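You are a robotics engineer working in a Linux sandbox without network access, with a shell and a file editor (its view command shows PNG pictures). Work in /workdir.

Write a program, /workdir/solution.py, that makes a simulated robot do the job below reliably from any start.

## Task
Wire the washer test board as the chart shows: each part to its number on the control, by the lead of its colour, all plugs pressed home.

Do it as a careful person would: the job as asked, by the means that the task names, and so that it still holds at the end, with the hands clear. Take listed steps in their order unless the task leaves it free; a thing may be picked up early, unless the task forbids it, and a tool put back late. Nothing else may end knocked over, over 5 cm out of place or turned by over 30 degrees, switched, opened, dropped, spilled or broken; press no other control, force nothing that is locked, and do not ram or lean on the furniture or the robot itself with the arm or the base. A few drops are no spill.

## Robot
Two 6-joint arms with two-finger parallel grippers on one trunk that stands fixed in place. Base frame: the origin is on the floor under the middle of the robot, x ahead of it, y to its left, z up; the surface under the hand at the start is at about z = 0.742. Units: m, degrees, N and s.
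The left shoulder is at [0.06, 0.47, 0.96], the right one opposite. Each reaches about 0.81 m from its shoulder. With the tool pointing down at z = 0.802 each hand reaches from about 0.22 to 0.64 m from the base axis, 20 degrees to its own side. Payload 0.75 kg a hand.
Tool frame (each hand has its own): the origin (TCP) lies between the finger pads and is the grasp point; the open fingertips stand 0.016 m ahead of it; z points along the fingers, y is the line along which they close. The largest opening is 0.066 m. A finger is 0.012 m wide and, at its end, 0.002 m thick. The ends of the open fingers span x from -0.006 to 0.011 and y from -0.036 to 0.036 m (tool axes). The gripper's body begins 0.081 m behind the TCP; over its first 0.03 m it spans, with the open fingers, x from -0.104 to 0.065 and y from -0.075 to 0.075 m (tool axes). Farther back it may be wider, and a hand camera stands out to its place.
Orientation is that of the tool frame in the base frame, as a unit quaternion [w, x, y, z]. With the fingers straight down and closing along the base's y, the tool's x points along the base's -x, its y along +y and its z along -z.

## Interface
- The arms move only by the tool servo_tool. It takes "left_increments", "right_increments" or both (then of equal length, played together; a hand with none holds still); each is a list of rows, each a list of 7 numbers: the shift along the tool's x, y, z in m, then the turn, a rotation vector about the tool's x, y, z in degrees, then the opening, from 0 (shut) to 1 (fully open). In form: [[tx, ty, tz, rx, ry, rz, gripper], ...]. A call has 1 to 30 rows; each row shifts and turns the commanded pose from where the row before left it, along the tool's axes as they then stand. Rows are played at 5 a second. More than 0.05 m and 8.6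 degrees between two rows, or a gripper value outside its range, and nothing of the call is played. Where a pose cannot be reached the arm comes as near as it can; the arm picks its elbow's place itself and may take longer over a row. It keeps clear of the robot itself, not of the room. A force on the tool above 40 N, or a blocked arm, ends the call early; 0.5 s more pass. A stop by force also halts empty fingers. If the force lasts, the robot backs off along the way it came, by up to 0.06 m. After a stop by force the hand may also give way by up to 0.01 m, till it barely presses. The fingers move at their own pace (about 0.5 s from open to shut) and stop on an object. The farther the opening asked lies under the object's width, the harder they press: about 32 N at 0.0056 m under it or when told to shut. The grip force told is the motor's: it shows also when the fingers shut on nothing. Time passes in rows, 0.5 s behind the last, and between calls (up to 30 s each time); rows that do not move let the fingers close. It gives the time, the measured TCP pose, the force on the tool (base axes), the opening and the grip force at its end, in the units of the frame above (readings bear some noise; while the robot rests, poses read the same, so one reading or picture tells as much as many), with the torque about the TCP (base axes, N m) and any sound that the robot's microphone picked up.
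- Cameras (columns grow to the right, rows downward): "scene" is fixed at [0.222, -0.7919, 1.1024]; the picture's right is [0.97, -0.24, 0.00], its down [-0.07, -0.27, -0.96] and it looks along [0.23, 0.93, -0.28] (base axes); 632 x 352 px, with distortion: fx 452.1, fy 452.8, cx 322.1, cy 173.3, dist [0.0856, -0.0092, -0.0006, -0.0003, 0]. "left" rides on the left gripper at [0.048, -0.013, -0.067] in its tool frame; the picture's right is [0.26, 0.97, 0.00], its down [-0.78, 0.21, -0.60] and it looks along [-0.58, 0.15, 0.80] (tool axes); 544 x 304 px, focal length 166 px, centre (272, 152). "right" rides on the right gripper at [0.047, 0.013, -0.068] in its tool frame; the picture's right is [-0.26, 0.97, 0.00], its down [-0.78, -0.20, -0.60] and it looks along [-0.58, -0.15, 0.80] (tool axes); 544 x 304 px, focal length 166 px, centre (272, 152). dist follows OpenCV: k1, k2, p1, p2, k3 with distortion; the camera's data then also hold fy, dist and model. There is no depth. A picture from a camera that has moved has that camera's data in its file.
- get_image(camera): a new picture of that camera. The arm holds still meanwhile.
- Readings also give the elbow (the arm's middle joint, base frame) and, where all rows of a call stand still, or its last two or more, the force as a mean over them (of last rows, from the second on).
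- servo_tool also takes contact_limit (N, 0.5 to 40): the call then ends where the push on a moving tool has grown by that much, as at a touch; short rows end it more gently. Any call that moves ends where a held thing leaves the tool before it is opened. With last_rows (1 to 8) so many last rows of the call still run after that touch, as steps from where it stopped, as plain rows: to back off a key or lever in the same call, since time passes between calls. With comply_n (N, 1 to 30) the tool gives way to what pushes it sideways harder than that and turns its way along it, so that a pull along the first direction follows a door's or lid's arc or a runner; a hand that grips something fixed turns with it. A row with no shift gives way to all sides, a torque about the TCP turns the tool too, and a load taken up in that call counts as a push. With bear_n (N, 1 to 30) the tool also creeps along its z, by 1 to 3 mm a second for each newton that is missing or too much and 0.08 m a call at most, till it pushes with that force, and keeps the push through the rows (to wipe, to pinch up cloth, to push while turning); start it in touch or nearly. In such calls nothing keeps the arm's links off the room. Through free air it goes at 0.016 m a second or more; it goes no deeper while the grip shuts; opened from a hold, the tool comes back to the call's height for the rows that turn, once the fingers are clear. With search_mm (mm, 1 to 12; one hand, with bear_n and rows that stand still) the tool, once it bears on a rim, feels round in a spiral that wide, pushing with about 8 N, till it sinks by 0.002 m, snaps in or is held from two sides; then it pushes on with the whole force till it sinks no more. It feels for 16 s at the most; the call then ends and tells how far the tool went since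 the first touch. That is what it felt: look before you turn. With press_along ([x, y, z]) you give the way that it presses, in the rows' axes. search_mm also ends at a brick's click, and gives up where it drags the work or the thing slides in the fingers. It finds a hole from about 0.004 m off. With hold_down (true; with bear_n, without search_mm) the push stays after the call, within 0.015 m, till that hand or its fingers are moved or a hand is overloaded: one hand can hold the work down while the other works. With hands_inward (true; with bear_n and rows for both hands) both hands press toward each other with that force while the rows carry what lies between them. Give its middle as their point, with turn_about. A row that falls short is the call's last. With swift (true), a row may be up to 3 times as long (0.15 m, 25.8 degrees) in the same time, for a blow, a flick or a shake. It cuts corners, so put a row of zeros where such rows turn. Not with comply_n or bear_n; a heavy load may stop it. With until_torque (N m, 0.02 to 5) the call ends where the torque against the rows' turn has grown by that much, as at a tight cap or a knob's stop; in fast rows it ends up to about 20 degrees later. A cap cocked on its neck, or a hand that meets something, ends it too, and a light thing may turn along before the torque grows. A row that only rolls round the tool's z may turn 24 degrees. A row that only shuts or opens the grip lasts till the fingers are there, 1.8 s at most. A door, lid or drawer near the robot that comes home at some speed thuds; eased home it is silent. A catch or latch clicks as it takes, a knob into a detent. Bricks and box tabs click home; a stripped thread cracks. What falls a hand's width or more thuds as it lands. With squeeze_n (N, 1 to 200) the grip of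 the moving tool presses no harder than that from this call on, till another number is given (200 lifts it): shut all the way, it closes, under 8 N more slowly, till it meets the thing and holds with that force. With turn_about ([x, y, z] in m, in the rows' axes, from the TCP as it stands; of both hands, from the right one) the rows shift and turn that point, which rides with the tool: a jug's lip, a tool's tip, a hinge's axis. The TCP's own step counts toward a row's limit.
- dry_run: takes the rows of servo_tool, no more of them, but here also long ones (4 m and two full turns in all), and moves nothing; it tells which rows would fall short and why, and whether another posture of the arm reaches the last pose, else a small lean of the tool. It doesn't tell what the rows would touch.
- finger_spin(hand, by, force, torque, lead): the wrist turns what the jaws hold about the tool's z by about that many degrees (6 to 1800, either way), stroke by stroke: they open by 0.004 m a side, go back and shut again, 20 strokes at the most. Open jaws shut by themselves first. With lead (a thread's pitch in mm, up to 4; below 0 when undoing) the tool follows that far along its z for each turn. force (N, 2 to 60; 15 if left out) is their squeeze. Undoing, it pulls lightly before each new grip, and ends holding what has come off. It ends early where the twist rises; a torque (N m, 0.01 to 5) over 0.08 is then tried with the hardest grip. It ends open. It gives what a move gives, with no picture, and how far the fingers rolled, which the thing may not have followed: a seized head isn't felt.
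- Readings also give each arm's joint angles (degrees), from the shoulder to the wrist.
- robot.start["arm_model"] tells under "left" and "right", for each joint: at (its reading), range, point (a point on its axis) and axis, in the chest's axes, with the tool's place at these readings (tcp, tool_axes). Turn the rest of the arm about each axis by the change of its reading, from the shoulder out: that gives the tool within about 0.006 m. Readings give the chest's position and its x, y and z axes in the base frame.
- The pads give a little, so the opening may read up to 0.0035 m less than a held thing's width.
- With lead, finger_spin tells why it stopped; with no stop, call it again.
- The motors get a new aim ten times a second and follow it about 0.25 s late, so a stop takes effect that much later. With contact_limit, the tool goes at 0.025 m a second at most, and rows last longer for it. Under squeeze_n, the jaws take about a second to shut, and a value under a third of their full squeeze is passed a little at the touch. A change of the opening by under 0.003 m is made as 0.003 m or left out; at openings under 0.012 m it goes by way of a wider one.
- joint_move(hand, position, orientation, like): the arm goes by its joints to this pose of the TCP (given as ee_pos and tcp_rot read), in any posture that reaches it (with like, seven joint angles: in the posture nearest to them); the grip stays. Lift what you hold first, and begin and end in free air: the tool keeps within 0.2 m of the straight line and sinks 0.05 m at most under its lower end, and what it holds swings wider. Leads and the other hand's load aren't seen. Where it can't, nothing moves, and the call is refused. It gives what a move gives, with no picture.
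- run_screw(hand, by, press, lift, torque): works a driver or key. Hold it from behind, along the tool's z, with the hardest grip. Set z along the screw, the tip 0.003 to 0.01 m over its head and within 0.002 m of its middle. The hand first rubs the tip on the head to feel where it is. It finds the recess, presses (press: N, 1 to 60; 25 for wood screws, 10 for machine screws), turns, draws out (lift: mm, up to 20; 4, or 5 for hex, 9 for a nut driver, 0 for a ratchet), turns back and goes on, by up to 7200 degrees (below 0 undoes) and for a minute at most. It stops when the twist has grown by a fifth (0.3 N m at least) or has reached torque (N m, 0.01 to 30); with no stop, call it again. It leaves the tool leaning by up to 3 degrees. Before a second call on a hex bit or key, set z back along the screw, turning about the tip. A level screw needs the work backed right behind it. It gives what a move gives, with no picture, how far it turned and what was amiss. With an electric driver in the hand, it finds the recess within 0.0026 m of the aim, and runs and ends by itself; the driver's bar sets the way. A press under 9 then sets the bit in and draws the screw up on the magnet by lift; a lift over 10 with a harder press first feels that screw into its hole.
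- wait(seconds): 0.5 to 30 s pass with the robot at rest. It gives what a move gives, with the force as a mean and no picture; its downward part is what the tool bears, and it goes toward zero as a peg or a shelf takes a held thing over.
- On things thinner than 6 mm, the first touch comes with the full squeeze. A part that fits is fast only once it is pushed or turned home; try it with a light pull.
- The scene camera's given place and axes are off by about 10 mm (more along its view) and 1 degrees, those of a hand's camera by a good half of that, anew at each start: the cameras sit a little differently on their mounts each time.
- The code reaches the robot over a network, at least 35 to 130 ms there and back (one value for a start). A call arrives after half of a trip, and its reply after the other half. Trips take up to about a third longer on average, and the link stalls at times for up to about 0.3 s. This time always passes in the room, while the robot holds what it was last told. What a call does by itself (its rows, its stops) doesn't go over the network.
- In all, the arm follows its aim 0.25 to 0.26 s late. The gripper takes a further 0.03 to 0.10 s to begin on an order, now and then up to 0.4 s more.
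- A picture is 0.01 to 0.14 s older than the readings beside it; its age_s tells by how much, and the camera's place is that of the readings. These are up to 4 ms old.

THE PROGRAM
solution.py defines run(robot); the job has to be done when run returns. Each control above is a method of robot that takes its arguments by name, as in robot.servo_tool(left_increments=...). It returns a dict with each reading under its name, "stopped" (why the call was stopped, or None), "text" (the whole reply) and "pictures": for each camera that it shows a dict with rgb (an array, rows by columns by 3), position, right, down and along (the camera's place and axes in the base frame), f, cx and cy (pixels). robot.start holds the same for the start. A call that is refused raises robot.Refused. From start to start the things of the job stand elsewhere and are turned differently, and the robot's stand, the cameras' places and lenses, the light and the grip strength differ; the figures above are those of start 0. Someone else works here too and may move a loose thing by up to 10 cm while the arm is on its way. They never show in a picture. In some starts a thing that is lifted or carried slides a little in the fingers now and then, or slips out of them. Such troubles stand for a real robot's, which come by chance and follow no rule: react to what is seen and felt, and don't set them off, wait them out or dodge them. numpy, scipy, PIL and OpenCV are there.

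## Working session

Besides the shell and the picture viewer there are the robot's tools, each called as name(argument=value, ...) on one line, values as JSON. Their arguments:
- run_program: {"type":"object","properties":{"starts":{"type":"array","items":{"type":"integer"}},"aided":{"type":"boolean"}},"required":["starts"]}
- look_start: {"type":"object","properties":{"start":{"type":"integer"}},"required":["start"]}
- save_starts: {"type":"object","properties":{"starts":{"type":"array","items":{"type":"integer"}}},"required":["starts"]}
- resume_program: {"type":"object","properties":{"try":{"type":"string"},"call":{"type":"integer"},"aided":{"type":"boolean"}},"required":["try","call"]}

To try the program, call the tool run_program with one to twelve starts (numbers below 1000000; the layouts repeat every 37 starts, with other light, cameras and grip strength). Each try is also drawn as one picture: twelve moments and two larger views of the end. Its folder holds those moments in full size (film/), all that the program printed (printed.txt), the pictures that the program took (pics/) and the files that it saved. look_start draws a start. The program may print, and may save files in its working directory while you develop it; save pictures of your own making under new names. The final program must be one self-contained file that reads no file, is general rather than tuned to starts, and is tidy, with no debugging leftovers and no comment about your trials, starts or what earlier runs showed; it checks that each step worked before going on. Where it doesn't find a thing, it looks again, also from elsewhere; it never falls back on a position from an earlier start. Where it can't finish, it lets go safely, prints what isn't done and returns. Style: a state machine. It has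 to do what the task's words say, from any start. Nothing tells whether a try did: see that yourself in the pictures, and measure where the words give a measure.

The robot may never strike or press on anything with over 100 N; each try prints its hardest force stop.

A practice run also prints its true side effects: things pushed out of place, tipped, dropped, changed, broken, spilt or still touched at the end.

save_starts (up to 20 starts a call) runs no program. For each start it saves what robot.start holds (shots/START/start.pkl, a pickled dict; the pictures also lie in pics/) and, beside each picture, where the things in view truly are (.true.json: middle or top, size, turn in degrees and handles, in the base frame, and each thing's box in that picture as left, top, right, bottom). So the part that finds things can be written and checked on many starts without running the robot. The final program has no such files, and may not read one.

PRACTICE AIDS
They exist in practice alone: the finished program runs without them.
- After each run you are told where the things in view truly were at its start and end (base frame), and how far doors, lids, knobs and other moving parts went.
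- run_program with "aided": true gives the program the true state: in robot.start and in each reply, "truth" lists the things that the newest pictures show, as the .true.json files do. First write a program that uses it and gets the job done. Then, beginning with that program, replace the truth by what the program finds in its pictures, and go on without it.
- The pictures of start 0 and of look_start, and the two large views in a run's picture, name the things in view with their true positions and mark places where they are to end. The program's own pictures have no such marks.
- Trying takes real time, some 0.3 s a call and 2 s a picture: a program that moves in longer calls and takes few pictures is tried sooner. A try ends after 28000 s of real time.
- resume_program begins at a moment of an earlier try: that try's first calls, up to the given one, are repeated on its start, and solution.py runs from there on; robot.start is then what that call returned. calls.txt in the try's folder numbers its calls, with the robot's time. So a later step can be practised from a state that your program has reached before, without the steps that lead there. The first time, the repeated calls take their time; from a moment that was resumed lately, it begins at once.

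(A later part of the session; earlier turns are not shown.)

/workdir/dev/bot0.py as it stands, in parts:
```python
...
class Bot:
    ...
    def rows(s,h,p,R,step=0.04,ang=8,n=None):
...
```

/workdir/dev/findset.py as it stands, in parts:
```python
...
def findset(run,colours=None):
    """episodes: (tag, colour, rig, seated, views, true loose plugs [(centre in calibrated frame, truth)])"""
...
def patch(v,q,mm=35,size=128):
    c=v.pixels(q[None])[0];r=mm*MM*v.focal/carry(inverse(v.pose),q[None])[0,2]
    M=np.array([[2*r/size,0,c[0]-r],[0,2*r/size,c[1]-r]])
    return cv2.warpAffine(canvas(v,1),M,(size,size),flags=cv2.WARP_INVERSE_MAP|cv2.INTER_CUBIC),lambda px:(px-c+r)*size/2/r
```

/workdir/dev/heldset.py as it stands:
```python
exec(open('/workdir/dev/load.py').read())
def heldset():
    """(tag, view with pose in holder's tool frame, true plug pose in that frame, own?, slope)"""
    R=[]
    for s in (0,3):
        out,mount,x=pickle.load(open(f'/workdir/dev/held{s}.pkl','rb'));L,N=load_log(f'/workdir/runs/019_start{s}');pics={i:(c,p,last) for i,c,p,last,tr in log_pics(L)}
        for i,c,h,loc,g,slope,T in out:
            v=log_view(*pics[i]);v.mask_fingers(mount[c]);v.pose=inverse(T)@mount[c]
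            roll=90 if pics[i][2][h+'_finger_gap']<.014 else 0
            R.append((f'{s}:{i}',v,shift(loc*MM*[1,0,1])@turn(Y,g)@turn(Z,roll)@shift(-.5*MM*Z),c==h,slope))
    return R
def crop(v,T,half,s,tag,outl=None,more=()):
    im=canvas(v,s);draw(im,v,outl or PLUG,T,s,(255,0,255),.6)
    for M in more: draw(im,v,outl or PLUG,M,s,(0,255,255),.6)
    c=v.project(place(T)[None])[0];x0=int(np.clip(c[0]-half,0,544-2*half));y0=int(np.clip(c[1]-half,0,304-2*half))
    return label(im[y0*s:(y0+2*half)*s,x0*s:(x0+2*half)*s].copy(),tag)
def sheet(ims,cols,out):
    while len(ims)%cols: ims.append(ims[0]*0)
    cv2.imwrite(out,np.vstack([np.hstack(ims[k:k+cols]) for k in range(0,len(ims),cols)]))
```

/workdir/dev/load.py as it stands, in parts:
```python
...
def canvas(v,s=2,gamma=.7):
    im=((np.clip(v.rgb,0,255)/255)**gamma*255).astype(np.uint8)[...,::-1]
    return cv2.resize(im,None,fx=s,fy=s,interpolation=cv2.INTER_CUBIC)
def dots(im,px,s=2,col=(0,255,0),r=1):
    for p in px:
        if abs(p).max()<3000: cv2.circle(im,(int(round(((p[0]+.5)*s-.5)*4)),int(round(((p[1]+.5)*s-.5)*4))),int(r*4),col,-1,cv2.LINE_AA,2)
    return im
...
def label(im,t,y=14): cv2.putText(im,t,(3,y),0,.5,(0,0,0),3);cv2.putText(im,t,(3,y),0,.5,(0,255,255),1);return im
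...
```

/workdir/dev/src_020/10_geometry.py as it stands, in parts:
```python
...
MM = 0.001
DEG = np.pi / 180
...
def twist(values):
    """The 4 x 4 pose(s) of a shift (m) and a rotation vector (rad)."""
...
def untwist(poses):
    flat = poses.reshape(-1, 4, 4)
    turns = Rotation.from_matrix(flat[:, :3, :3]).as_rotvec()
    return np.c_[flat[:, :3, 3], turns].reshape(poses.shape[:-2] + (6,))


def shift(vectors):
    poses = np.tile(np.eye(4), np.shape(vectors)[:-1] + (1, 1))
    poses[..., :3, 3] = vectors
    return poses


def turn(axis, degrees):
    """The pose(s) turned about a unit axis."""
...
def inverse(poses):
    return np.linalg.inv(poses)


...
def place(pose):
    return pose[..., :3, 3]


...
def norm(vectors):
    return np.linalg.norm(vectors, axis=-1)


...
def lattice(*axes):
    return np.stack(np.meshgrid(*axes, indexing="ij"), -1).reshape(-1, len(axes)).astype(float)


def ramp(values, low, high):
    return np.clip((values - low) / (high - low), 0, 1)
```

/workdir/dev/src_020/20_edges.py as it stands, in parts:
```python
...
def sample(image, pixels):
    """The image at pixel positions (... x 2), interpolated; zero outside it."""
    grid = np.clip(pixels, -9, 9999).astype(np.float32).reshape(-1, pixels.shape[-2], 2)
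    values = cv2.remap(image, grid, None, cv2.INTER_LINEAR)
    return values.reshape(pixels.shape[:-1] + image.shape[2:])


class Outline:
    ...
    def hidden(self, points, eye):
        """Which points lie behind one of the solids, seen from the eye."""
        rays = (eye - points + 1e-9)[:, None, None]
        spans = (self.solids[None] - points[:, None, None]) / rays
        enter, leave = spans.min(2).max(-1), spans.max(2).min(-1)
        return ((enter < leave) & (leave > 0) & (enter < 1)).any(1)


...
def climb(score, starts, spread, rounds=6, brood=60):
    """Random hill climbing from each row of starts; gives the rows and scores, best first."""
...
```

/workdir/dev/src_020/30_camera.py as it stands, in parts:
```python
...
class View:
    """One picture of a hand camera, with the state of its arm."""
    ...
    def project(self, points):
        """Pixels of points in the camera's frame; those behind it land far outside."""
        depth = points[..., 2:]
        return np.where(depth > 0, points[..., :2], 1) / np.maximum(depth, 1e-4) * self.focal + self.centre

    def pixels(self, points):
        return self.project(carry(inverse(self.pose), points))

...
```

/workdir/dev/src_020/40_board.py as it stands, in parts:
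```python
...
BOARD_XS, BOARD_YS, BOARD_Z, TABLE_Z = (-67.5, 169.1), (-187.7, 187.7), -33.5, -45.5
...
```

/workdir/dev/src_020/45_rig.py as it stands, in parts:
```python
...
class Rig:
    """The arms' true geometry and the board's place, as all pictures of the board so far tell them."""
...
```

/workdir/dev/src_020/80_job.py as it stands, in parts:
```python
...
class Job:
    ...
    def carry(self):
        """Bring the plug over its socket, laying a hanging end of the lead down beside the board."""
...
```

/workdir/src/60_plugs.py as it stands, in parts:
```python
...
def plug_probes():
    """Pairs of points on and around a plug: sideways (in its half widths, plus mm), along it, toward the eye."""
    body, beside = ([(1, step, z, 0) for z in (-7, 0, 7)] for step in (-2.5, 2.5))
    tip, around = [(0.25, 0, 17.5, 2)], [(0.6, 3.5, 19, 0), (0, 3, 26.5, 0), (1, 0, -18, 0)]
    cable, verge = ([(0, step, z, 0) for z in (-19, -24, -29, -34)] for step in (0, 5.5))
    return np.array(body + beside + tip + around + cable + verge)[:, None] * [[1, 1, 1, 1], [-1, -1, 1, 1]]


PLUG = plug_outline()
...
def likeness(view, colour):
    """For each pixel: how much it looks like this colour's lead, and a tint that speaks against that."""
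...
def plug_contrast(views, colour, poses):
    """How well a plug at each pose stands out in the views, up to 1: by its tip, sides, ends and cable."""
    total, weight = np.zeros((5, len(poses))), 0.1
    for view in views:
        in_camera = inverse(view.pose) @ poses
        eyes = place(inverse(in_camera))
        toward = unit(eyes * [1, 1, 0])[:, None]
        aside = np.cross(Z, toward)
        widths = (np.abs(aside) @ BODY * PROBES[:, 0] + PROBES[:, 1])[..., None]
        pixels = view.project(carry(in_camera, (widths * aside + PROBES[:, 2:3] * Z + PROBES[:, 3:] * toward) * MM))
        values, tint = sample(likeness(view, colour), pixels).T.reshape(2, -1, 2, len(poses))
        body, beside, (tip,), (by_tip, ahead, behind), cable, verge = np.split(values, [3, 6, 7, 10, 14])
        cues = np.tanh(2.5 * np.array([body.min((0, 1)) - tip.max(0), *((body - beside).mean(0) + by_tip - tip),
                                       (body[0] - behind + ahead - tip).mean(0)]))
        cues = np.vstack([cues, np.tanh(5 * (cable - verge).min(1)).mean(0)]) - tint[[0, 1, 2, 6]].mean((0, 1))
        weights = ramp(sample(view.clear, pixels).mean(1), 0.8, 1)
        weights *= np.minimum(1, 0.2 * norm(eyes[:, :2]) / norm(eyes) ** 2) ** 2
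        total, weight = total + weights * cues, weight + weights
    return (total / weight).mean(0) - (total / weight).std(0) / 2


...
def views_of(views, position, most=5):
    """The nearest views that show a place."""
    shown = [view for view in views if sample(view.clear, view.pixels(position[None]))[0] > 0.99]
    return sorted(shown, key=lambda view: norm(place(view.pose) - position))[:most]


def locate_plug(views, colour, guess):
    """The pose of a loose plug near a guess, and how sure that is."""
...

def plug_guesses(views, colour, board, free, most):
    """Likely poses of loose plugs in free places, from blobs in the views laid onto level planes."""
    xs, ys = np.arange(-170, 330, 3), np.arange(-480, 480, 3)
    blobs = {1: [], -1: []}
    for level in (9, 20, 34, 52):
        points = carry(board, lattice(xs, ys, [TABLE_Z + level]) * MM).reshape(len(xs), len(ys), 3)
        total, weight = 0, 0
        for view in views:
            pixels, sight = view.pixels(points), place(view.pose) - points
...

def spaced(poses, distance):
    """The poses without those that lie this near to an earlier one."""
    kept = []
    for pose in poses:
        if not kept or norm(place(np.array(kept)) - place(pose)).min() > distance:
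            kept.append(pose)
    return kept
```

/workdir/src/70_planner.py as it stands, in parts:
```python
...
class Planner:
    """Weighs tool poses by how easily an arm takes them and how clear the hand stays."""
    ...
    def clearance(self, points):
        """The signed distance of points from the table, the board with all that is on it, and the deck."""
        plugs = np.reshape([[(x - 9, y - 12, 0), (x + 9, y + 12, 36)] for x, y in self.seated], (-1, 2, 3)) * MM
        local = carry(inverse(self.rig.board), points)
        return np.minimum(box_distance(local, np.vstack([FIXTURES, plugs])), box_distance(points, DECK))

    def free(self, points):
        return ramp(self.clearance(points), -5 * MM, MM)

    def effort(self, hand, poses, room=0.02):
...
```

View /workdir/view/f2.png

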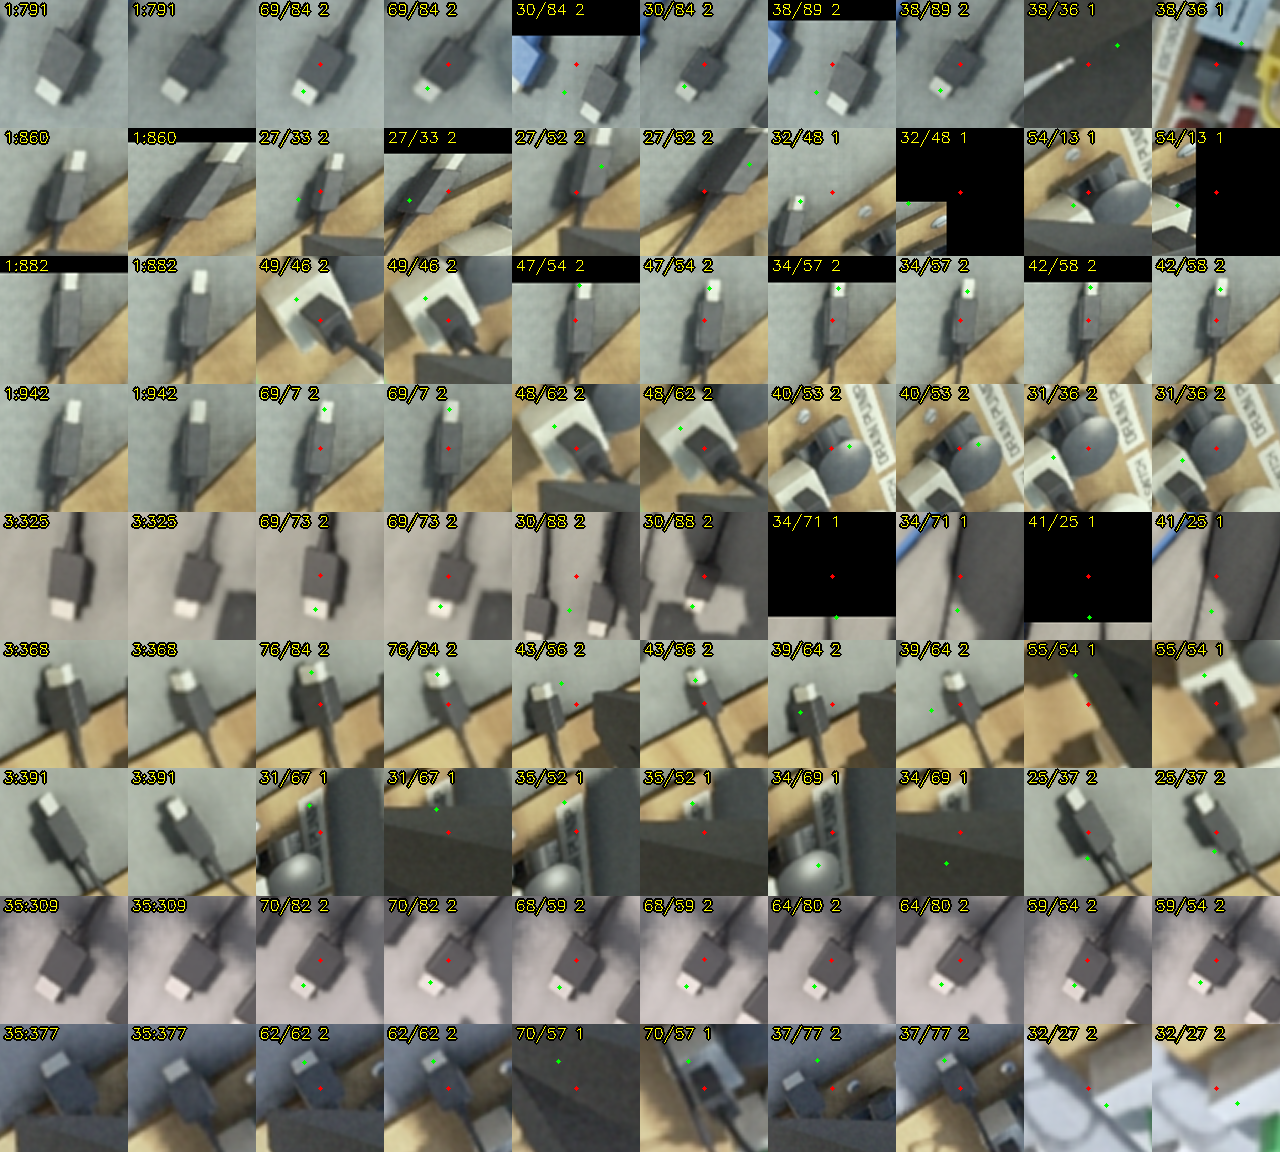

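```bash
cd /workdir && python3 - <<'EOF'
import re
p='src/60_plugs.py';s=open(p).read()
s=s.replace('''    body, beside = ([(1, step, z, 0) for z in (-7, 0, 7)] for step in (-2.5, 2.5))
    tip, around = [(0.25, 0, 17.5, 2)], [(0.6, 3.5, 19, 0), (0, 3, 26.5, 0), (1, 0, -18, 0)]''','''    body, beside = ([(*aside, z, 0) for z in (-7, 0, 7)] for aside in ((0.5, 0), (1, 2.5)))
    tip, around = [(0.2, 0, 17.5, 2)], [(0.6, 3.5, 19, 0), (0, 3, 26.5, 0), (1, 0, -18, 0)]''')
s=s.replace("total, weight = np.zeros((5, len(poses))), 0.1","total, weight = np.zeros((5, len(poses))), 0.5")
s=s.replace('''        weights = ramp(sample(view.clear, pixels).mean(1), 0.8, 1)
        weights *= np.minimum(1, 0.2 * norm(eyes[:, :2]) / norm(eyes) ** 2) ** 2''','''        weights = ramp(sample(view.clear, pixels[:, :14]).mean(1), 0.6, 1)
        weights *= np.minimum(1, 0.22 * norm(eyes[:, :2]) / norm(eyes) ** 2) ** 2''')
open(p,'w').write(s)
EOF
cat > dev/t_find.py <<'EOF'
exec(open('/workdir/dev/findset.py').read())
cols=sys.argv[1].split(',') if sys.argv[1]!='all' else None
for run in sys.argv[2:]:
    seen=[]
    for tag,col,rig,seated,V,T in findset(run,cols):
        class A: pass
        a=A();a.rig=rig;pl=Planner(a,seated);o=f'{tag} {col[:3]} t{[t.get("tilt") for _,t in T]}'
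        if not T: continue
        W=views_of([v for v in V if v.state=='find'],T[0][0],3)
        if len(W)<2: continue
        t0=time.time();G=plug_guesses(W,col,rig.board,pl.free,6);t1=time.time();o+=' %d||'%len(W)
        for g in G:
            U=views_of(W,place(g));P,sc=locate_plug(U,col,g);k=np.argmin([norm(place(P)-q) for q,_ in T]);d=norm(place(P)-T[k][0])/MM
            c=plug_contrast(U,col,P[None])[0];sh=(sc-.3*c)/.7
            o+=(' *%d/%d(%.0fmm %+.0f)'%(sh*100,c*100,d,np.arccos(-P[2,2])/DEG-T[k][1].get('tilt')) if d<12 else ' %d/%d'%(sh*100,c*100))
        print(o,'%.1f %.1f'%(t1-t0,time.time()-t1),flush=True)
EOF
(python3 dev/t_find.py black 020_start1 020_start3 > /tmp/a.txt & python3 dev/t_find.py black 020_start4 020_start19 020_start35 > /tmp/b.txt; wait; cat /tmp/a.txt /tmp/b.txt)
```

```text
020_1:791 bla t[90, 90] 2|| *64/70(4mm +3) *56/50(5mm +5) 38/37 52/20 25/42 *53/71(1mm +10) 0.3 1.1
020_1:860 bla t[79] 3|| *61/25(9mm -1) 32/32 34/43 61/33 32/36 46/35 0.4 1.3
020_1:882 bla t[82] 3|| 48/49 *68/20(4mm +0) 33/54 38/23 29/21 45/12 0.4 1.5
020_1:942 bla t[83] 3|| *71/24(3mm +1) 42/43 48/28 47/8 35/35 43/40 0.4 1.6
020_3:325 bla t[90, 90] 2|| *66/71(8mm +1) *66/68(4mm +6) 41/48 35/39 23/54 38/36 0.3 1.0
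020_3:368 bla t[78] 3|| *42/33(7mm +20) 50/52 45/4 44/47 31/39 17/43 0.4 1.1
020_3:391 bla t[84] 3|| *77/54(6mm -5) 41/44 *32/32(4mm -0) 54/43 37/42 41/39 0.4 1.3
020_3:418 bla t[84] 3|| *78/54(2mm +0) 39/32 16/27 39/31 32/38 31/35 0.4 1.5
020_4:299 bla t[90, 90] 2|| 37/39 11/39 24/48 63/14 *24/42(6mm +5) 56/21 0.3 0.9
020_4:336 bla t[66] 3|| 51/34 51/56 54/47 65/46 52/-14 35/32 0.4 1.1
020_19:355 bla t[90, 90] 2|| *62/66(5mm +2) 54/71 37/37 24/31 25/36 31/26 0.3 1.0
020_19:371 bla t[90, 90] 2|| *70/65(0mm +6) *67/57(2mm +3) 55/46 39/45 14/30 14/28 0.3 0.9
020_19:407 bla t[53] 3|| *40/21(9mm +29) *67/55(3mm +0) 36/35 27/38 37/31 9/34 0.4 1.3
020_35:309 bla t[90, 90] 3|| *67/72(7mm -3) *71/65(3mm -0) 34/16 35/51 45/-5 48/-4 0.4 1.5
020_35:377 bla t[44] 3|| 39/30 40/36 54/12 47/38 34/26 39/40 0.4 1.3
```

```bash
cd /workdir && cat > /tmp/v.py <<'EOF'
exec(open('/workdir/dev/findset.py').read())
ims=[]
for run,ii in (('020_start4',(299,336)),('020_start35',(377,)),('020_start3',(368,))):
    for tag,col,rig,seated,V,T in findset(run,['black']):
        if int(tag.split(':')[1]) not in ii: continue
        W=views_of([v for v in V if v.state=='find'],T[0][0],3)
        for v in W[:2]:
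            im=canvas(v,1.25)
            for q,_ in T: cv2.circle(im,tuple((v.pixels(q[None])[0]*1.25).astype(int).tolist()),22,(0,0,255),1)
            ims.append(label(im,tag))
sheet(ims,2,'view/f3.png')
EOF
python3 /tmp/v.py
```

```text
(no output)
```

View /workdir/view/f3.png

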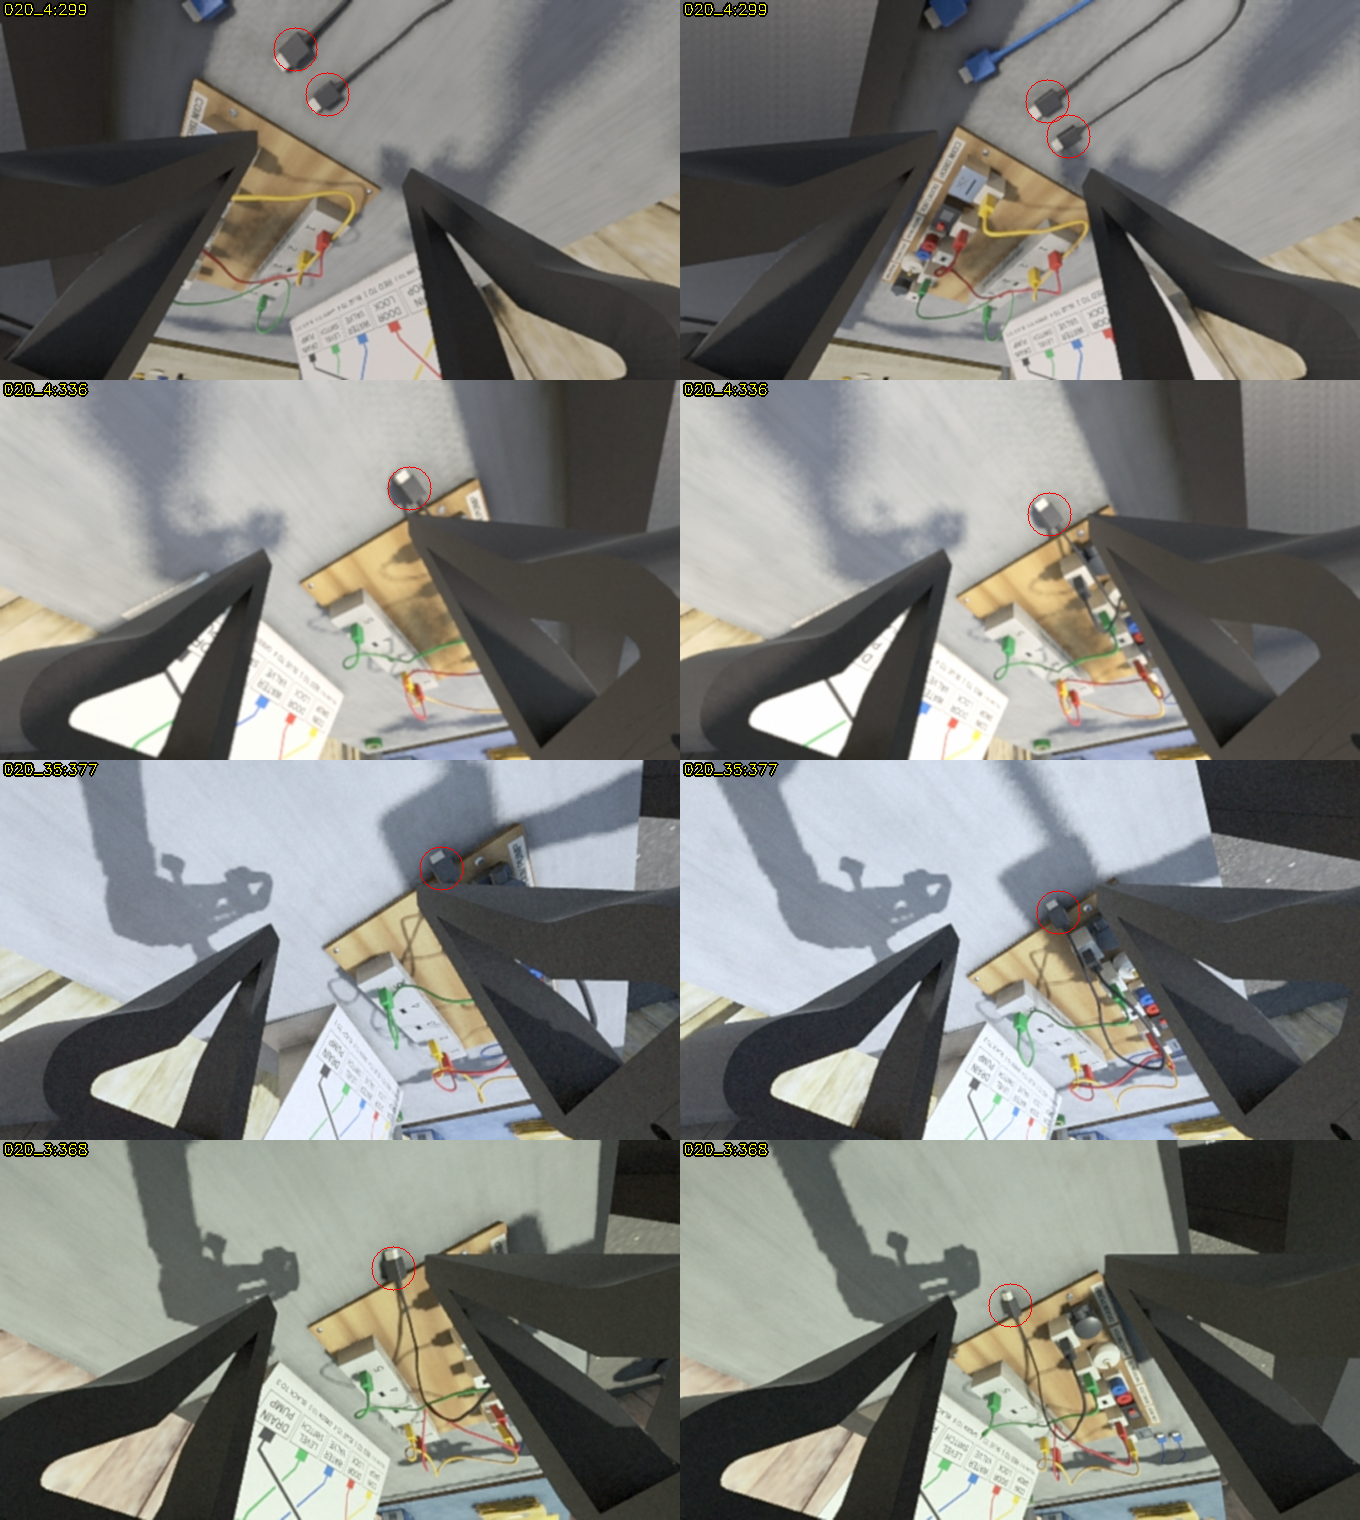

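```bash
cd /workdir && cat > dev/mkfind.py <<'EOF'
"""cache finder cases: mkfind.py out.pkl runs..."""
exec(open('/workdir/dev/findset.py').read())
R=[]
for run in sys.argv[2:]:
    for tag,col,rig,seated,V,T in findset(run):
        if not T: continue
        W=views_of([v for v in V if v.state=='find'],T[0][0],3)
        if len(W)<2: continue
        R.append((tag,col,vars(rig),seated,[vars(v) for v in W],T))
pickle.dump(R,open(sys.argv[1],'wb'));print(len(R))
EOF
python3 dev/mkfind.py /tmp/find20.pkl 020_start{0,1,3,4,19,35}
cat >> dev/findset.py <<'EOF'
def cases(f,cols=None):
    for tag,col,r,seated,W,T in pickle.load(open(f,'rb')):
        if cols and col not in cols: continue
        rig=Rig();vars(rig).update(r);V=[]
        for w in W: v=View.__new__(View);vars(v).update(w);V.append(v)
        class A: pass
        a=A();a.rig=rig
        yield tag,col,rig,Planner(a,seated),V,T
EOF
cat > /tmp/r.py <<'EOF'
exec(open('/workdir/dev/findset.py').read())
for tag,col,rig,pl,W,T in cases('/tmp/find20.pkl',['black']):
    o=tag
    for q,t in T:
        turns=(turn(Z,np.arange(0,360,15))[:,None]@turn(Y,(-90,-125))).reshape(-1,4,4)
        S=(shift(q+lattice((-3,0,3),(-3,0,3),(-4,0,4))*MM)[:,None]@turns).reshape(-1,4,4);s=plug_contrast(W,col,S)
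        f,sc=climb(lambda v:plug_contrast(W,col,twist(v)),untwist(S[np.argsort(-s)[:4]]),np.array([2.5*MM]*3+[12*DEG]*3))
        P=twist(f[0]);o+=' true %.2f d%.0f free %.1f clr %.0f'%(sc[0],norm(place(P)-q)/MM,pl.free(place(P)),pl.clearance(place(P))/MM)
    G=plug_guesses(W,col,rig.board,pl.free,6)
    print(o,'|',*['%.2f(%.0f)'%(plug_contrast(W,col,g[None])[0],min(norm(place(g)-q) for q,_ in T)/MM) for g in G])
EOF
python3 /tmp/r.py
```

```text
61
020_1:791 true 0.77 d8 free 1.0 clr 9 true 0.76 d5 free 1.0 clr 7 | 0.76(6) 0.64(17) 0.58(29) 0.50(191) 0.47(66) 0.46(5)
020_1:860 true 0.68 d3 free 1.0 clr 9 | 0.60(14) 0.55(28) 0.52(15) 0.47(57) 0.47(32) 0.46(66)
020_1:882 true 0.62 d3 free 1.0 clr 6 | 0.60(82) 0.58(7) 0.57(17) 0.50(83) 0.50(46) 0.49(70)
020_1:942 true 0.73 d4 free 1.0 clr 4 | 0.72(3) 0.50(74) 0.50(28) 0.49(19) 0.49(93) 0.45(155)
020_3:325 true 0.75 d6 free 1.0 clr 10 true 0.75 d9 free 1.0 clr 13 | 0.75(12) 0.75(8) 0.62(80) 0.59(89) 0.55(16) 0.47(31)
020_3:368 true 0.77 d8 free 1.0 clr 15 | 0.58(6) 0.58(23) 0.52(46) 0.50(103) 0.49(89) 0.47(190)
020_3:391 true 0.78 d2 free 1.0 clr 6 | 0.58(11) 0.55(127) 0.53(8) 0.53(112) 0.45(148) 0.44(108)
020_3:418 true 0.79 d3 free 1.0 clr 4 | 0.78(1) 0.51(24) 0.45(101) 0.44(128) 0.43(121) 0.43(144)
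020_4:299 true 0.77 d9 free 1.0 clr 12 true 0.75 d5 free 1.0 clr 7 | 0.56(27) 0.54(102) 0.53(104) 0.52(23) 0.49(8) 0.49(154)
020_4:336 true 0.66 d4 free 1.0 clr 4 | 0.58(22) 0.55(96) 0.53(100) 0.51(110) 0.50(21) 0.44(213)
020_19:355 true 0.75 d7 free 1.0 clr 12 true 0.74 d4 free 1.0 clr 8 | 0.74(8) 0.70(22) 0.42(71) 0.40(235) 0.40(17) 0.38(221)
020_19:371 true 0.72 d4 free 1.0 clr 10 true 0.74 d2 free 1.0 clr 5 | 0.73(2) 0.67(9) 0.46(29) 0.45(124) 0.39(160) 0.39(210)
020_19:407 true 0.69 d7 free 1.0 clr 7 | 0.69(10) 0.59(8) 0.45(66) 0.43(27) 0.39(162) 0.36(172)
020_35:309 true 0.80 d11 free 1.0 clr 17 true 0.79 d7 free 1.0 clr 12 | 0.80(10) 0.71(7) 0.65(28) 0.60(29) 0.55(82) 0.52(82)
020_35:377 true 0.56 d11 free 1.0 clr 8 | 0.62(33) 0.58(20) 0.47(92) 0.47(83) 0.45(174) 0.43(123)/tmp/r.py:8: DeprecationWarning: Conversion of an array with ndim > 0 to a scalar is deprecated, and will error in future. Ensure you extract a single element from your array before performing this operation. (Deprecated NumPy 1.25.)
  P=twist(f[0]);o+=' true %.2f d%.0f free %.1f clr %.0f'%(sc[0],norm(place(P)-q)/MM,pl.free(place(P)),pl.clearance(place(P))/MM)
```

```bash
cd /workdir && for s in 4 19 35 3; do grep -A3 -E " seen " runs/020_start$s/trace.txt | grep -E "pick|shut" | awk '{ if ($3=="pick") printf "%s %s %s %s %s | ", $4,$7,$8,$9,$12; else print $5 }' | head -12; echo; done; grep -A2 "pick" runs/020_start4/trace.txt | grep held | cut -c1-100
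```

```text
right [139 -283 -40] 1.8] | right [139 -282 -40] 3.2] | 17
right [93 -284 -39] -1.1] | right [93 -284 -36] 0.3] | 16.7
left [226 166 -37] 4.7] | left [226 165 -37] 4.8] | 17.3
left [138 307 -34] 0.6] | left [138 307 -35] 0.0] | 17
right [-32 -255 -38] 2.0] | right [-32 -255 -37] 4.9] | 17
left [120 207 -32] -23] | left [120 208 -29] -14.5] | 16.7
left [47 246 -43] 1.6] | left [46 247 -37] -4.4] | 17
right [-8.2 -216 -30] 7.9] | right [-10.3 -216 -25] -1.8] | 17
left [-74 253 -40] 0.6] | left [-74 254 -38] -1.9] | 17
right [145 -213 -38] -5.2] | right [145 -212 -40] -9.9] | 17

right [148 -279 -39] 3.4] | right [148 -279 -38] 5.0] | 16.7
right [109 -291 -35] -6.2] | right [109 -291 -32] -6.5] | 10.9
left [140 281 -39] 6.0] | left [140 280 -41] 7.1] | 16.7
left [51 294 -34] -6.2] | left [51 294 -34] -10.0] | 10.9
right [-15.9 -256 -39] 3.4] | right [-15.9 -256 -36] 0.0] | 17
left [-2.8 208 -3.0] -25] | left [7.1 199 -22] -37] | left [8.0 198 -25] -46] | 16.7
left [86 288 -41] -1.4] | left [86 287 -38] 2.6] | 17
left [93 287 -39] 0.5] | left [93 287 -37] -1.5] | 17
right [-30 -161 -21] 12.5] | right [15.7 -194 -31] -34] | right [15.8 -195 -30] -34] | 17
left [-56 284 -34] -2.8] | left [-56 284 -36] -3.5] | 10.9
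right [92 -212 -12.8] 1.2] | right [94 -208 -17.8] 0.7] | 0
right [98 -203 -28] -3.1] | right [99 -202 -30] -8.7] | 16.7

right [93 -249 -40] 6.5] | right [94 -250 -39] 4.2] | 17
right [115 -291 -38] -5.6] | right [115 -291 -34] -3.7] | 11
left [138 284 -39] 6.8] | left [138 284 -36] 6.8] | 17
left [122 314 -36] -0.6] | left [122 314 -35] -1.6] | 11
right [11.3 -227 -39] 6.2] | right [11.6 -226 -37] 6.7] | 16.8
left [86 206 -33] -22] | left [87 206 -33] -23] | 17
left [-36 69 -33] 5.1] | left [-48 154 -22] 0.8] | left [-51 155 -21] 8.2] | left [2.3 259 -39] -5.4] | left [2.4 258 -34] -8.3] | 17
left [-46 15.9 6.0] 16.1] | left [-67 134 17.9] 7.1] | left [-53 128 -36] -1.4] | left [72 70 11.5] 20] | left [-64 140 18.3] 2.5] | right [0.6 -189 -18.7] 28] | right [6.3 -190 -18.1] 25] | left [-82 271 -40] -0.8] | left [-82 271 -40] -1.5] | 17
right [132 -288 -34] -17.4] | right [132 -288 -34] -18.9] | 11

right [143 -291 -39] -0.9] | right [143 -291 -38] -0.5] | 16.8
right [117 -275 -39] -2.9] | right [117 -275 -38] -8.2] | 16.8
left [172 258 -34] 4.4] | left [172 257 -35] 5.2] | 17
left [139 315 -34] 1.9] | left [138 316 -33] -0.9] | 10.8
right [-18.4 -273 -38] 1.6] | right [-18.2 -273 -37] 1.1] | 16.8
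left [100 203 -12.9] -14.8] | left [102 199 -21] -22] | 10.8
left [21 265 -39] 2.5] | left [21 265 -38] 4.0] | 16.8
right [3.4 -141 1.4] -2.5] | right [41 -201 -30] -8.8] | right [39 -204 -28] -3.1] | 10.8
right [58 -220 -37] 15.8] | right [4.0 -143 -1.7] 17.7] | right [3.6 -144 -2.3] 19.1] | right [63 -223 -43] -8.2] | right [17.1 -77 -33] -7.7] | left [-55 267 -39] 4.5] | left [-55 267 -37] 3.3] | 17
right [83 -206 -30] -6.8] | right [83 -205 -31] -13.2] | 0
right [74 -202 -33] -8.2] | right [74 -203 -34] -18.1] | 16.8

59 t84 held right 0.618 86.3 [5.9 15.1] 71.5 moved [-0.0 0.8] -3.32
106 t149 held right 0.677 92 [5.4 19.3] 72.3 moved [-1.4 4.0] -2.34
151 t216 held left 0.487 64.5 [6.6 16.8] 74.2 moved [-0.5 2.1] -0.901
194 t284 held left 0.67 68.5 [11.4 21] -111 moved [-0.6 2.7] 1.76
229 t333 held right 0.671 67.8 [12.0 19.6] -106 moved [-0.7 2.3] 6.16
267 t392 held left 0.697 98.2 [6.4 17.1] 71.6 moved [-0.6 3.8] -3.46
313 t460 held left 0.682 79.5 [13.7 15.8] -103 moved [-0.3 1.7] -5.52
361 t524 held right 0.634 77 [5.9 23] 70.4 moved [-0.9 8.6] -4.74
404 t588 held left 0.664 77.2 [14.1 16.8] -91.3 moved [-0.3 1.7] -1.03
442 t652 held right 0.631 83.7 [6.6 12.1] 71.9 moved [0.2 -1.8] -2.89
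```

```bash
cd /workdir && python3 - <<'EOF'
p='src/60_plugs.py';s=open(p).read()
a=s.index('def plug_guesses');b=s.index('def spaced')
s=s[:a]+'''def plug_guesses(views, colour, board, likely):
    """Poses of what may be loose plugs, the best first, from blobs in the views laid onto level planes."""
    xs, ys = np.arange(-170, 330, 4), np.arange(-480, 480, 4)
    blobs = []
    for level in (7, 18, 30, 52):
        points = carry(board, lattice(xs, ys, [TABLE_Z + level]) * MM).reshape(len(xs), len(ys), 3)
        total, weight = 0, 1e-6
        for view in views:
            pixels, sight = view.pixels(points), place(view.pose) - points
            weights = sample(view.clear, pixels) * (0.2 * sight[..., 2] / (sight ** 2).sum(-1)) ** 2
            total, weight = total + weights[..., None] * sample(likeness(view, colour), pixels), weight + weights
        spot, ground = (cv2.GaussianBlur(total, (0, 0), size) / cv2.GaussianBlur(weight, (0, 0), size)[..., None]
                        for size in (0.8, 4))
        strength = np.tanh(5 * (spot - ground)[..., 0]) * (1 - spot[..., 1]) * ramp(weight, 0.05, 0.8)
        blobs.append(np.c_[points[strength > 0.1], strength[strength > 0.1]])
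    blobs = np.vstack(blobs)
    if not len(blobs):
        return []

    def score(poses):
        return plug_contrast(views, colour, poses) * likely(place(poses))

    places = blobs[np.argsort(-blobs[:, 3] * likely(blobs[:, :3]))[:NB], :3]
    starts = shift(places)[:, None] @ turn(Z, np.arange(0, 360, 18)) @ turn(Y, -100)
    scores = np.array([plug_contrast(views, colour, poses) for poses in starts.swapaxes(0, 1)]) * likely(places)
    starts = starts[np.arange(len(places)), scores.argmax(0)][np.argsort(-scores.max(0))[:300]]
    found, scores = climb(lambda values: score(twist(values)), untwist(np.array(spaced(starts, 9 * MM)[:24])),
                          np.array([2.5 * MM] * 3 + [14 * DEG] * 3), brood=40)
    return spaced(twist(found), 14 * MM)[:min(5, (scores > 0.3).sum())]


NB=2000
'''+s[b:]
open(p,'w').write(s)
p='src/70_planner.py';s=open(p).read()
s=s.replace('''    def free(self, points):
        return ramp(self.clearance(points), -5 * MM, MM)
''','''    def likely(self, points):
        """How well each place suits a loose plug, which lies on something and not in it."""
        clearance = self.clearance(points)
        return ramp(clearance, -3 * MM, 3 * MM) - 0.25 * ramp(clearance, 8 * MM, 22 * MM)
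''')
open(p,'w').write(s)
EOF
cat > /tmp/r.py <<'EOF'
exec(open('/workdir/dev/findset.py').read())
for NB in (1000,3000):
  for tag,col,rig,pl,W,T in cases('/tmp/find20.pkl',['black']):
    t0=time.time();G=plug_guesses(W,col,rig.board,pl.likely)
    print(tag,len(T),'|',*['%.2f(%.0f)'%(plug_contrast(W,col,g[None])[0],min(norm(place(g)-q) for q,_ in T)/MM) for g in G],'%.1f'%(time.time()-t0))
EOF
python3 /tmp/r.py
```

```text
020_1:791 2 | 0.76(6) 0.76(5) 0.44(19) 0.53(21) 0.51(27) 0.3
020_1:860 1 | 0.65(5) 0.46(62) 0.37(160) 0.43(17) 0.43(29) 0.4
020_1:882 1 | 0.62(84) 0.60(3) 0.57(17) 0.54(88) 0.51(78) 0.4
020_1:942 1 | 0.71(1) 0.60(121) 0.53(93) 0.47(78) 0.48(19) 0.4
020_3:325 2 | 0.74(4) 0.74(4) 0.58(73) 0.59(92) 0.56(79) 0.3
020_3:368 1 | 0.77(5) 0.45(89) 0.43(202) 0.57(50) 0.56(41) 0.4
020_3:391 1 | 0.78(2) 0.48(122) 0.47(27) 0.46(105) 0.44(150) 0.4
020_3:418 1 | 0.77(2) 0.46(122) 0.44(132) 0.42(135) 0.40(106) 0.4
020_4:299 2 | 0.75(6) 0.75(4) 0.45(89) 0.41(20) 0.38(74) 0.3
020_4:336 1 | 0.57(23) 0.53(150) 0.53(13) 0.43(209) 0.41(25) 0.4
020_19:355 2 | 0.74(3) 0.73(4) 0.71(17) 0.57(19) 0.30(13) 0.3
020_19:371 2 | 0.72(3) 0.66(6) 0.41(158) 0.54(25) 0.37(136) 0.3
020_19:407 1 | 0.70(9) 0.58(10) 0.46(85) 0.42(68) 0.38(14) 0.4
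020_35:309 2 | 0.77(5) 0.70(2) 0.64(19) 0.59(28) 0.57(71) 0.4
020_35:377 1 | 0.69(17) 0.57(16) 0.50(71) 0.46(123) 0.40(71) 0.4
020_1:791 2 | 0.76(6) 0.76(5) 0.44(19) 0.43(131) 0.39(156) 0.6
020_1:860 1 | 0.65(5) 0.46(62) 0.41(18) 0.46(27) 0.42(22) 0.9
020_1:882 1 | 0.62(84) 0.60(3) 0.57(17) 0.54(88) 0.51(78) 0.9
020_1:942 1 | 0.71(1) 0.56(121) 0.53(93) 0.47(78) 0.45(19) 0.9
020_3:325 2 | 0.74(4) 0.73(3) 0.58(73) 0.63(78) 0.44(34) 0.6
020_3:368 1 | 0.77(5) 0.45(89) 0.43(99) 0.42(102) 0.56(41) 0.9
020_3:391 1 | 0.78(2) 0.52(111) 0.50(129) 0.47(27) 0.45(138) 0.9
020_3:418 1 | 0.77(2) 0.49(130) 0.39(140) 0.39(149) 0.39(107) 0.8
020_4:299 2 | 0.75(6) 0.75(4) 0.48(157) 0.47(22) 0.47(90) 0.6
020_4:336 1 | 0.55(96) 0.55(19) 0.53(151) 0.53(13) 0.51(105) 0.8
020_19:355 2 | 0.74(3) 0.73(4) 0.47(135) 0.49(22) 0.35(234) 0.6
020_19:371 2 | 0.72(3) 0.66(6) 0.52(23) 0.45(126) 0.35(135) 0.6
020_19:407 1 | 0.70(9) 0.59(13) 0.46(85) 0.45(68) 0.42(68) 0.9
020_35:309 2 | 0.77(5) 0.70(2) 0.64(19) 0.59(28) 0.57(71) 0.9
020_35:377 1 | 0.69(17) 0.57(16) 0.56(10) 0.59(23) 0.48(121) 0.9
```

```bash
cd /workdir && python3 - <<'EOF'
p='src/60_plugs.py';s=open(p).read()
s=s.replace("NB=2000\n","").replace("[:NB, :3]","[:1200, :3]")
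s=s.replace("turn(Z, np.arange(0, 360, 18)) @ turn(Y, -100)","turn(Z, np.arange(0, 360, 10)) @ turn(Y, (-92, -125) * 18)")
open(p,'w').write(s)
EOF
cat > dev/t_find.py <<'EOF'
exec(open('/workdir/dev/findset.py').read())
cols=sys.argv[2].split(',') if sys.argv[2]!='all' else None
for tag,col,rig,pl,W,T in cases(sys.argv[1],cols):
    o=f'{tag} {col[:3]} t{[t.get("tilt") for _,t in T]}'
    t0=time.time();G=plug_guesses(W,col,rig.board,pl.likely);t1=time.time();o+=' %d||'%len(W)
    for g in G:
        U=views_of(W,place(g));P,sc=locate_plug(U,col,g);k=np.argmin([norm(place(P)-q) for q,_ in T]);d=norm(place(P)-T[k][0])/MM
        c=plug_contrast(U,col,P[None])[0];sh=(sc-.3*c)/.7
        o+=(' *%d/%d(%.0fmm %+.0f)'%(sh*100,c*100,d,np.arccos(-P[2,2])/DEG-T[k][1].get('tilt')) if d<12 else ' %d/%d'%(sh*100,c*100))
    print(o,flush=True)
EOF
(python3 dev/t_find.py /tmp/find20.pkl black,blue > /tmp/a.txt & python3 dev/t_find.py /tmp/find20.pkl green,red,yellow > /tmp/b.txt; wait; cat /tmp/a.txt /tmp/b.txt)
```

```text
Traceback (most recent call last):
  File "/workdir/dev/t_find.py", line 5, in <module>
    t0=time.time();G=plug_guesses(W,col,rig.board,pl.likely);t1=time.time();o+=' %d||'%len(W)
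                     ~~~~~~~~~~~~^^^^^^^^^^^^^^^^^^^^^^^^^^^
  File "/workdir/src/60_plugs.py", line 124, in plug_guesses
    places = blobs[np.argsort(-blobs[:, 3] * likely(blobs[:, :3]))[:NB], :3]
                                                                    ^^
NameError: name 'NB' is not defined
Traceback (most recent call last):
  File "/workdir/dev/t_find.py", line 5, in <module>
    t0=time.time();G=plug_guesses(W,col,rig.board,pl.likely);t1=time.time();o+=' %d||'%len(W)
                     ~~~~~~~~~~~~^^^^^^^^^^^^^^^^^^^^^^^^^^^
  File "/workdir/src/60_plugs.py", line 124, in plug_guesses
    places = blobs[np.argsort(-blobs[:, 3] * likely(blobs[:, :3]))[:NB], :3]
                                                                    ^^
NameError: name 'NB' is not defined
```

```bash
cd /workdir && sed -i 's/\[:NB\]/[:1200]/' src/60_plugs.py && (python3 dev/t_find.py /tmp/find20.pkl black,blue > /tmp/a.txt & python3 dev/t_find.py /tmp/find20.pkl green,red,yellow > /tmp/b.txt; wait; cat /tmp/a.txt /tmp/b.txt)
```

```text
020_1:791 bla t[90, 90] 2|| *71/44(3mm +3) *28/44(6mm -4) 28/43 38/37 *24/38(12mm -3)
020_1:860 bla t[79] 3|| *70/20(4mm -2) 57/34 31/35 31/33 46/27
020_1:882 bla t[82] 3|| 55/31 *69/25(2mm -1) 33/55 32/42 41/39
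020_1:942 bla t[83] 3|| *71/21(2mm +1) 33/33 40/37 44/45 43/25
020_1:954 blu t[90, 90] 2|| *74/73(5mm +4) *76/74(7mm +4) 64/49 34/26 19/26
020_1:1001 blu t[71] 2|| *67/70(4mm -1) 54/72 38/34 *31/35(12mm +26) 46/28
020_3:325 bla t[90, 90] 2|| *70/70(2mm +3) 27/49 50/52 *36/27(5mm -7) 47/52
020_3:368 bla t[78] 3|| *73/69(3mm -7) 32/42 48/35 37/12 15/35
020_3:391 bla t[84] 3|| *79/41(1mm +0) 22/52 49/-25 33/32 33/3
020_3:418 bla t[84] 3|| *78/53(2mm +0) 34/43 30/27 37/36 28/40
020_3:430 blu t[90, 90] 2|| *75/73(2mm +2) *71/73(4mm +6) 35/44 37/35 42/12
020_3:483 blu t[68] 2|| *76/55(2mm +3) 49/36 60/22 58/14 53/25
020_3:498 blu t[68] 2|| *76/60(2mm +3) *72/58(11mm +10) 48/26 56/14 51/15
020_4:299 bla t[90, 90] 2|| *76/67(4mm +5) *27/39(6mm -7) 18/14 26/36 *22/41(10mm -1)
020_4:336 bla t[66] 3|| *72/55(3mm +4) 32/55 37/44 37/35 34/32
020_4:390 blu t[90, 90] 2|| *75/74(4mm +3) *42/40(9mm +14) 41/45 33/36 35/38
020_4:428 blu t[79] 2|| *69/64(4mm -1) 60/65 34/30 36/18 44/10
020_19:355 bla t[90, 90] 2|| *70/68(1mm +2) *67/60(1mm +1) 40/21 *60/63(9mm +9) 35/6
020_19:371 bla t[90, 90] 2|| *71/64(2mm +6) *69/53(1mm +5) 39/11 40/45 31/26
020_19:407 bla t[53] 3|| *40/49(10mm +41) *39/14(5mm +28) 26/40 36/35 41/8
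020_19:471 blu t[90, 86] 2|| *71/72(1mm +2) *63/71(2mm +2) *61/70(6mm +1) 44/19 30/33
020_19:517 blu t[63] 2|| *78/45(2mm -4) 49/43 67/41 *35/23(6mm +54) 43/17
020_19:531 blu t[63] 2|| *78/49(3mm +8) *70/49(4mm +16) 31/31 49/17 52/23
020_35:309 bla t[90, 90] 3|| *70/70(2mm -1) *68/66(6mm -1) 34/51 32/56 42/0
020_35:377 bla t[44] 3|| 35/51 39/46 *60/44(10mm +7) 33/35 39/6
020_35:458 blu t[98, 90] 2|| *77/64(3mm -1) *72/63(4mm -8) 38/23 40/35 42/43
020_35:496 blu t[71] 2|| *67/74(9mm +2) 64/71 48/37 44/26 50/6
020_0:45 gre t[90, 90] 2|| *72/74(3mm -1) *72/73(3mm -1) 53/74 31/44 35/-41
020_0:122 gre t[44] 3|| *44/56(5mm +33) 51/65 32/33 32/30 31/16
020_0:299 gre t[49] 2|| *70/63(7mm +4) *55/65(10mm +11) 40/41 54/33 39/35
020_0:611 gre t[90] 2|| *74/60(2mm +1) 48/40 52/64 39/36 38/20
020_1:45 gre t[90, 90] 2|| *68/74(4mm +8) *58/73(5mm +4) 48/69 39/44 39/36
020_1:101 gre t[84] 2|| *64/74(1mm +8) *61/76(11mm +1) 40/45 *56/4(1mm +3) 35/-3
020_1:299 gre t[90] 2|| *64/73(5mm -4) 44/43 38/21 26/27 30/12
020_1:352 yel t[90, 90] 2|| *75/73(5mm +3) *74/75(3mm +3) *72/76(7mm +3) 59/41 37/45
020_1:410 yel t[90] 2|| *74/70(6mm -3) 64/30 56/36 32/31 57/49
020_1:599 yel t[61] 3|| *68/82(1mm +3) 34/39 32/52 *70/81(4mm +3) 41/26
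020_1:662 red t[90, 90] 2|| *67/73(5mm +6) *77/72(5mm +7) 38/40 38/31 20/24
020_3:45 gre t[90, 90] 2|| *67/72(5mm +3) *67/74(7mm +2) 52/23 38/43 46/43
020_3:99 gre t[90] 2|| *74/76(6mm -4) 34/-13 27/32 35/-18 35/8
020_3:147 yel t[90, 90] 2|| *75/69(4mm +8) *64/75(10mm +6) 62/45 54/43 45/40
020_3:192 yel t[90] 2|| *74/74(2mm +4) 44/31 16/23 33/3 31/-5
020_3:238 red t[90, 90] 2|| *65/74(3mm +3) *72/74(5mm +5) 48/36 43/40 40/32
020_4:45 gre t[90, 90] 2|| *70/74(6mm +5) *67/73(6mm +6) 34/40 *35/29(11mm +5) 46/5
020_4:93 gre t[90] 2|| *72/76(9mm -4) 69/75 24/27 31/11 29/-20
020_4:137 yel t[90, 90] 2|| *63/74(4mm +2) *68/66(1mm +11) 60/74 62/66 35/42
020_4:180 yel t[90] 2|| *74/76(5mm +1) *67/76(10mm -6) 37/38 47/-13 34/-2
020_4:216 red t[90, 90] 2|| *76/74(6mm +7) *72/74(6mm +5) 68/74 44/26 53/32
020_4:251 red t[62] 2|| *76/72(5mm +2) 57/69 34/31 36/22 41/11
020_19:45 gre t[90, 90] 2|| *73/74(2mm +2) *75/73(2mm +2) *67/73(11mm -4) *69/73(11mm -4) 32/37
020_19:91 gre t[84] 2|| *71/74(1mm -1) *72/75(5mm +0) 31/35 44/-6 30/-8
020_19:158 yel t[90, 90] 2|| *71/73(1mm +7) *67/68(1mm +5) 46/42 36/35 41/35
020_19:202 yel t[84] 2|| *68/71(3mm -3) 50/43 41/36 35/29 26/25
020_19:250 red t[90, 90] 2|| *68/74(2mm +5) *79/73(2mm +5) 47/39 63/30 59/32
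020_19:289 red t[37] 3|| *64/74(4mm -2) *54/78(6mm +11) 47/56 52/10 38/15
020_35:45 gre t[90, 90] 2|| *62/75(10mm +6) *71/71(8mm +8) 48/67 25/35 33/37
020_35:91 gre t[84] 2|| *66/74(9mm -1) 45/41 25/29 29/31 26/25
020_35:137 yel t[90, 90] 2|| *75/76(2mm +9) *75/73(3mm +7) *58/65(8mm +11) 51/34 36/36
020_35:183 yel t[90] 2|| *81/76(2mm +0) 35/39 *28/32(12mm -8) 39/0 34/24
020_35:226 red t[90, 90] 2|| *67/74(10mm +5) *74/73(10mm +5) 55/16 32/40 30/33
020_35:266 red t[71] 2|| *79/73(3mm -7) 57/42 39/28 39/8 32/24
```

```bash
cd /workdir && cat > /tmp/r.py <<'EOF'
exec(open('/workdir/dev/findset.py').read())
ims=[]
for tag,col,rig,pl,W,T in cases('/tmp/find20.pkl',['black']):
  if tag not in('020_1:791','020_3:325','020_4:299','020_19:407','020_1:942'): continue
  G=plug_guesses(W,col,rig.board,pl.likely)
  for g in G[:2]:
    U=views_of(W,place(g));P,sc=locate_plug(U,col,g)
    for Q in (g,P):
      for v in W[:2]:
        im,f=patch(v,place(g),30,160);Tc=inverse(v.pose)@Q;p=PLUG.rows[:,:3];ok=~PLUG.hidden(p,place(inverse(Tc)))
        dots(im,f(v.project(carry(Tc,p[ok]))),1,(0,0,255),.5);ims.append(label(im,'%s %.2f'%(tag[4:],plug_contrast(U,col,Q[None])[0])))
sheet(ims,8,'view/f4.png')
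EOF
python3 /tmp/r.py
```

```text
(no output)
```

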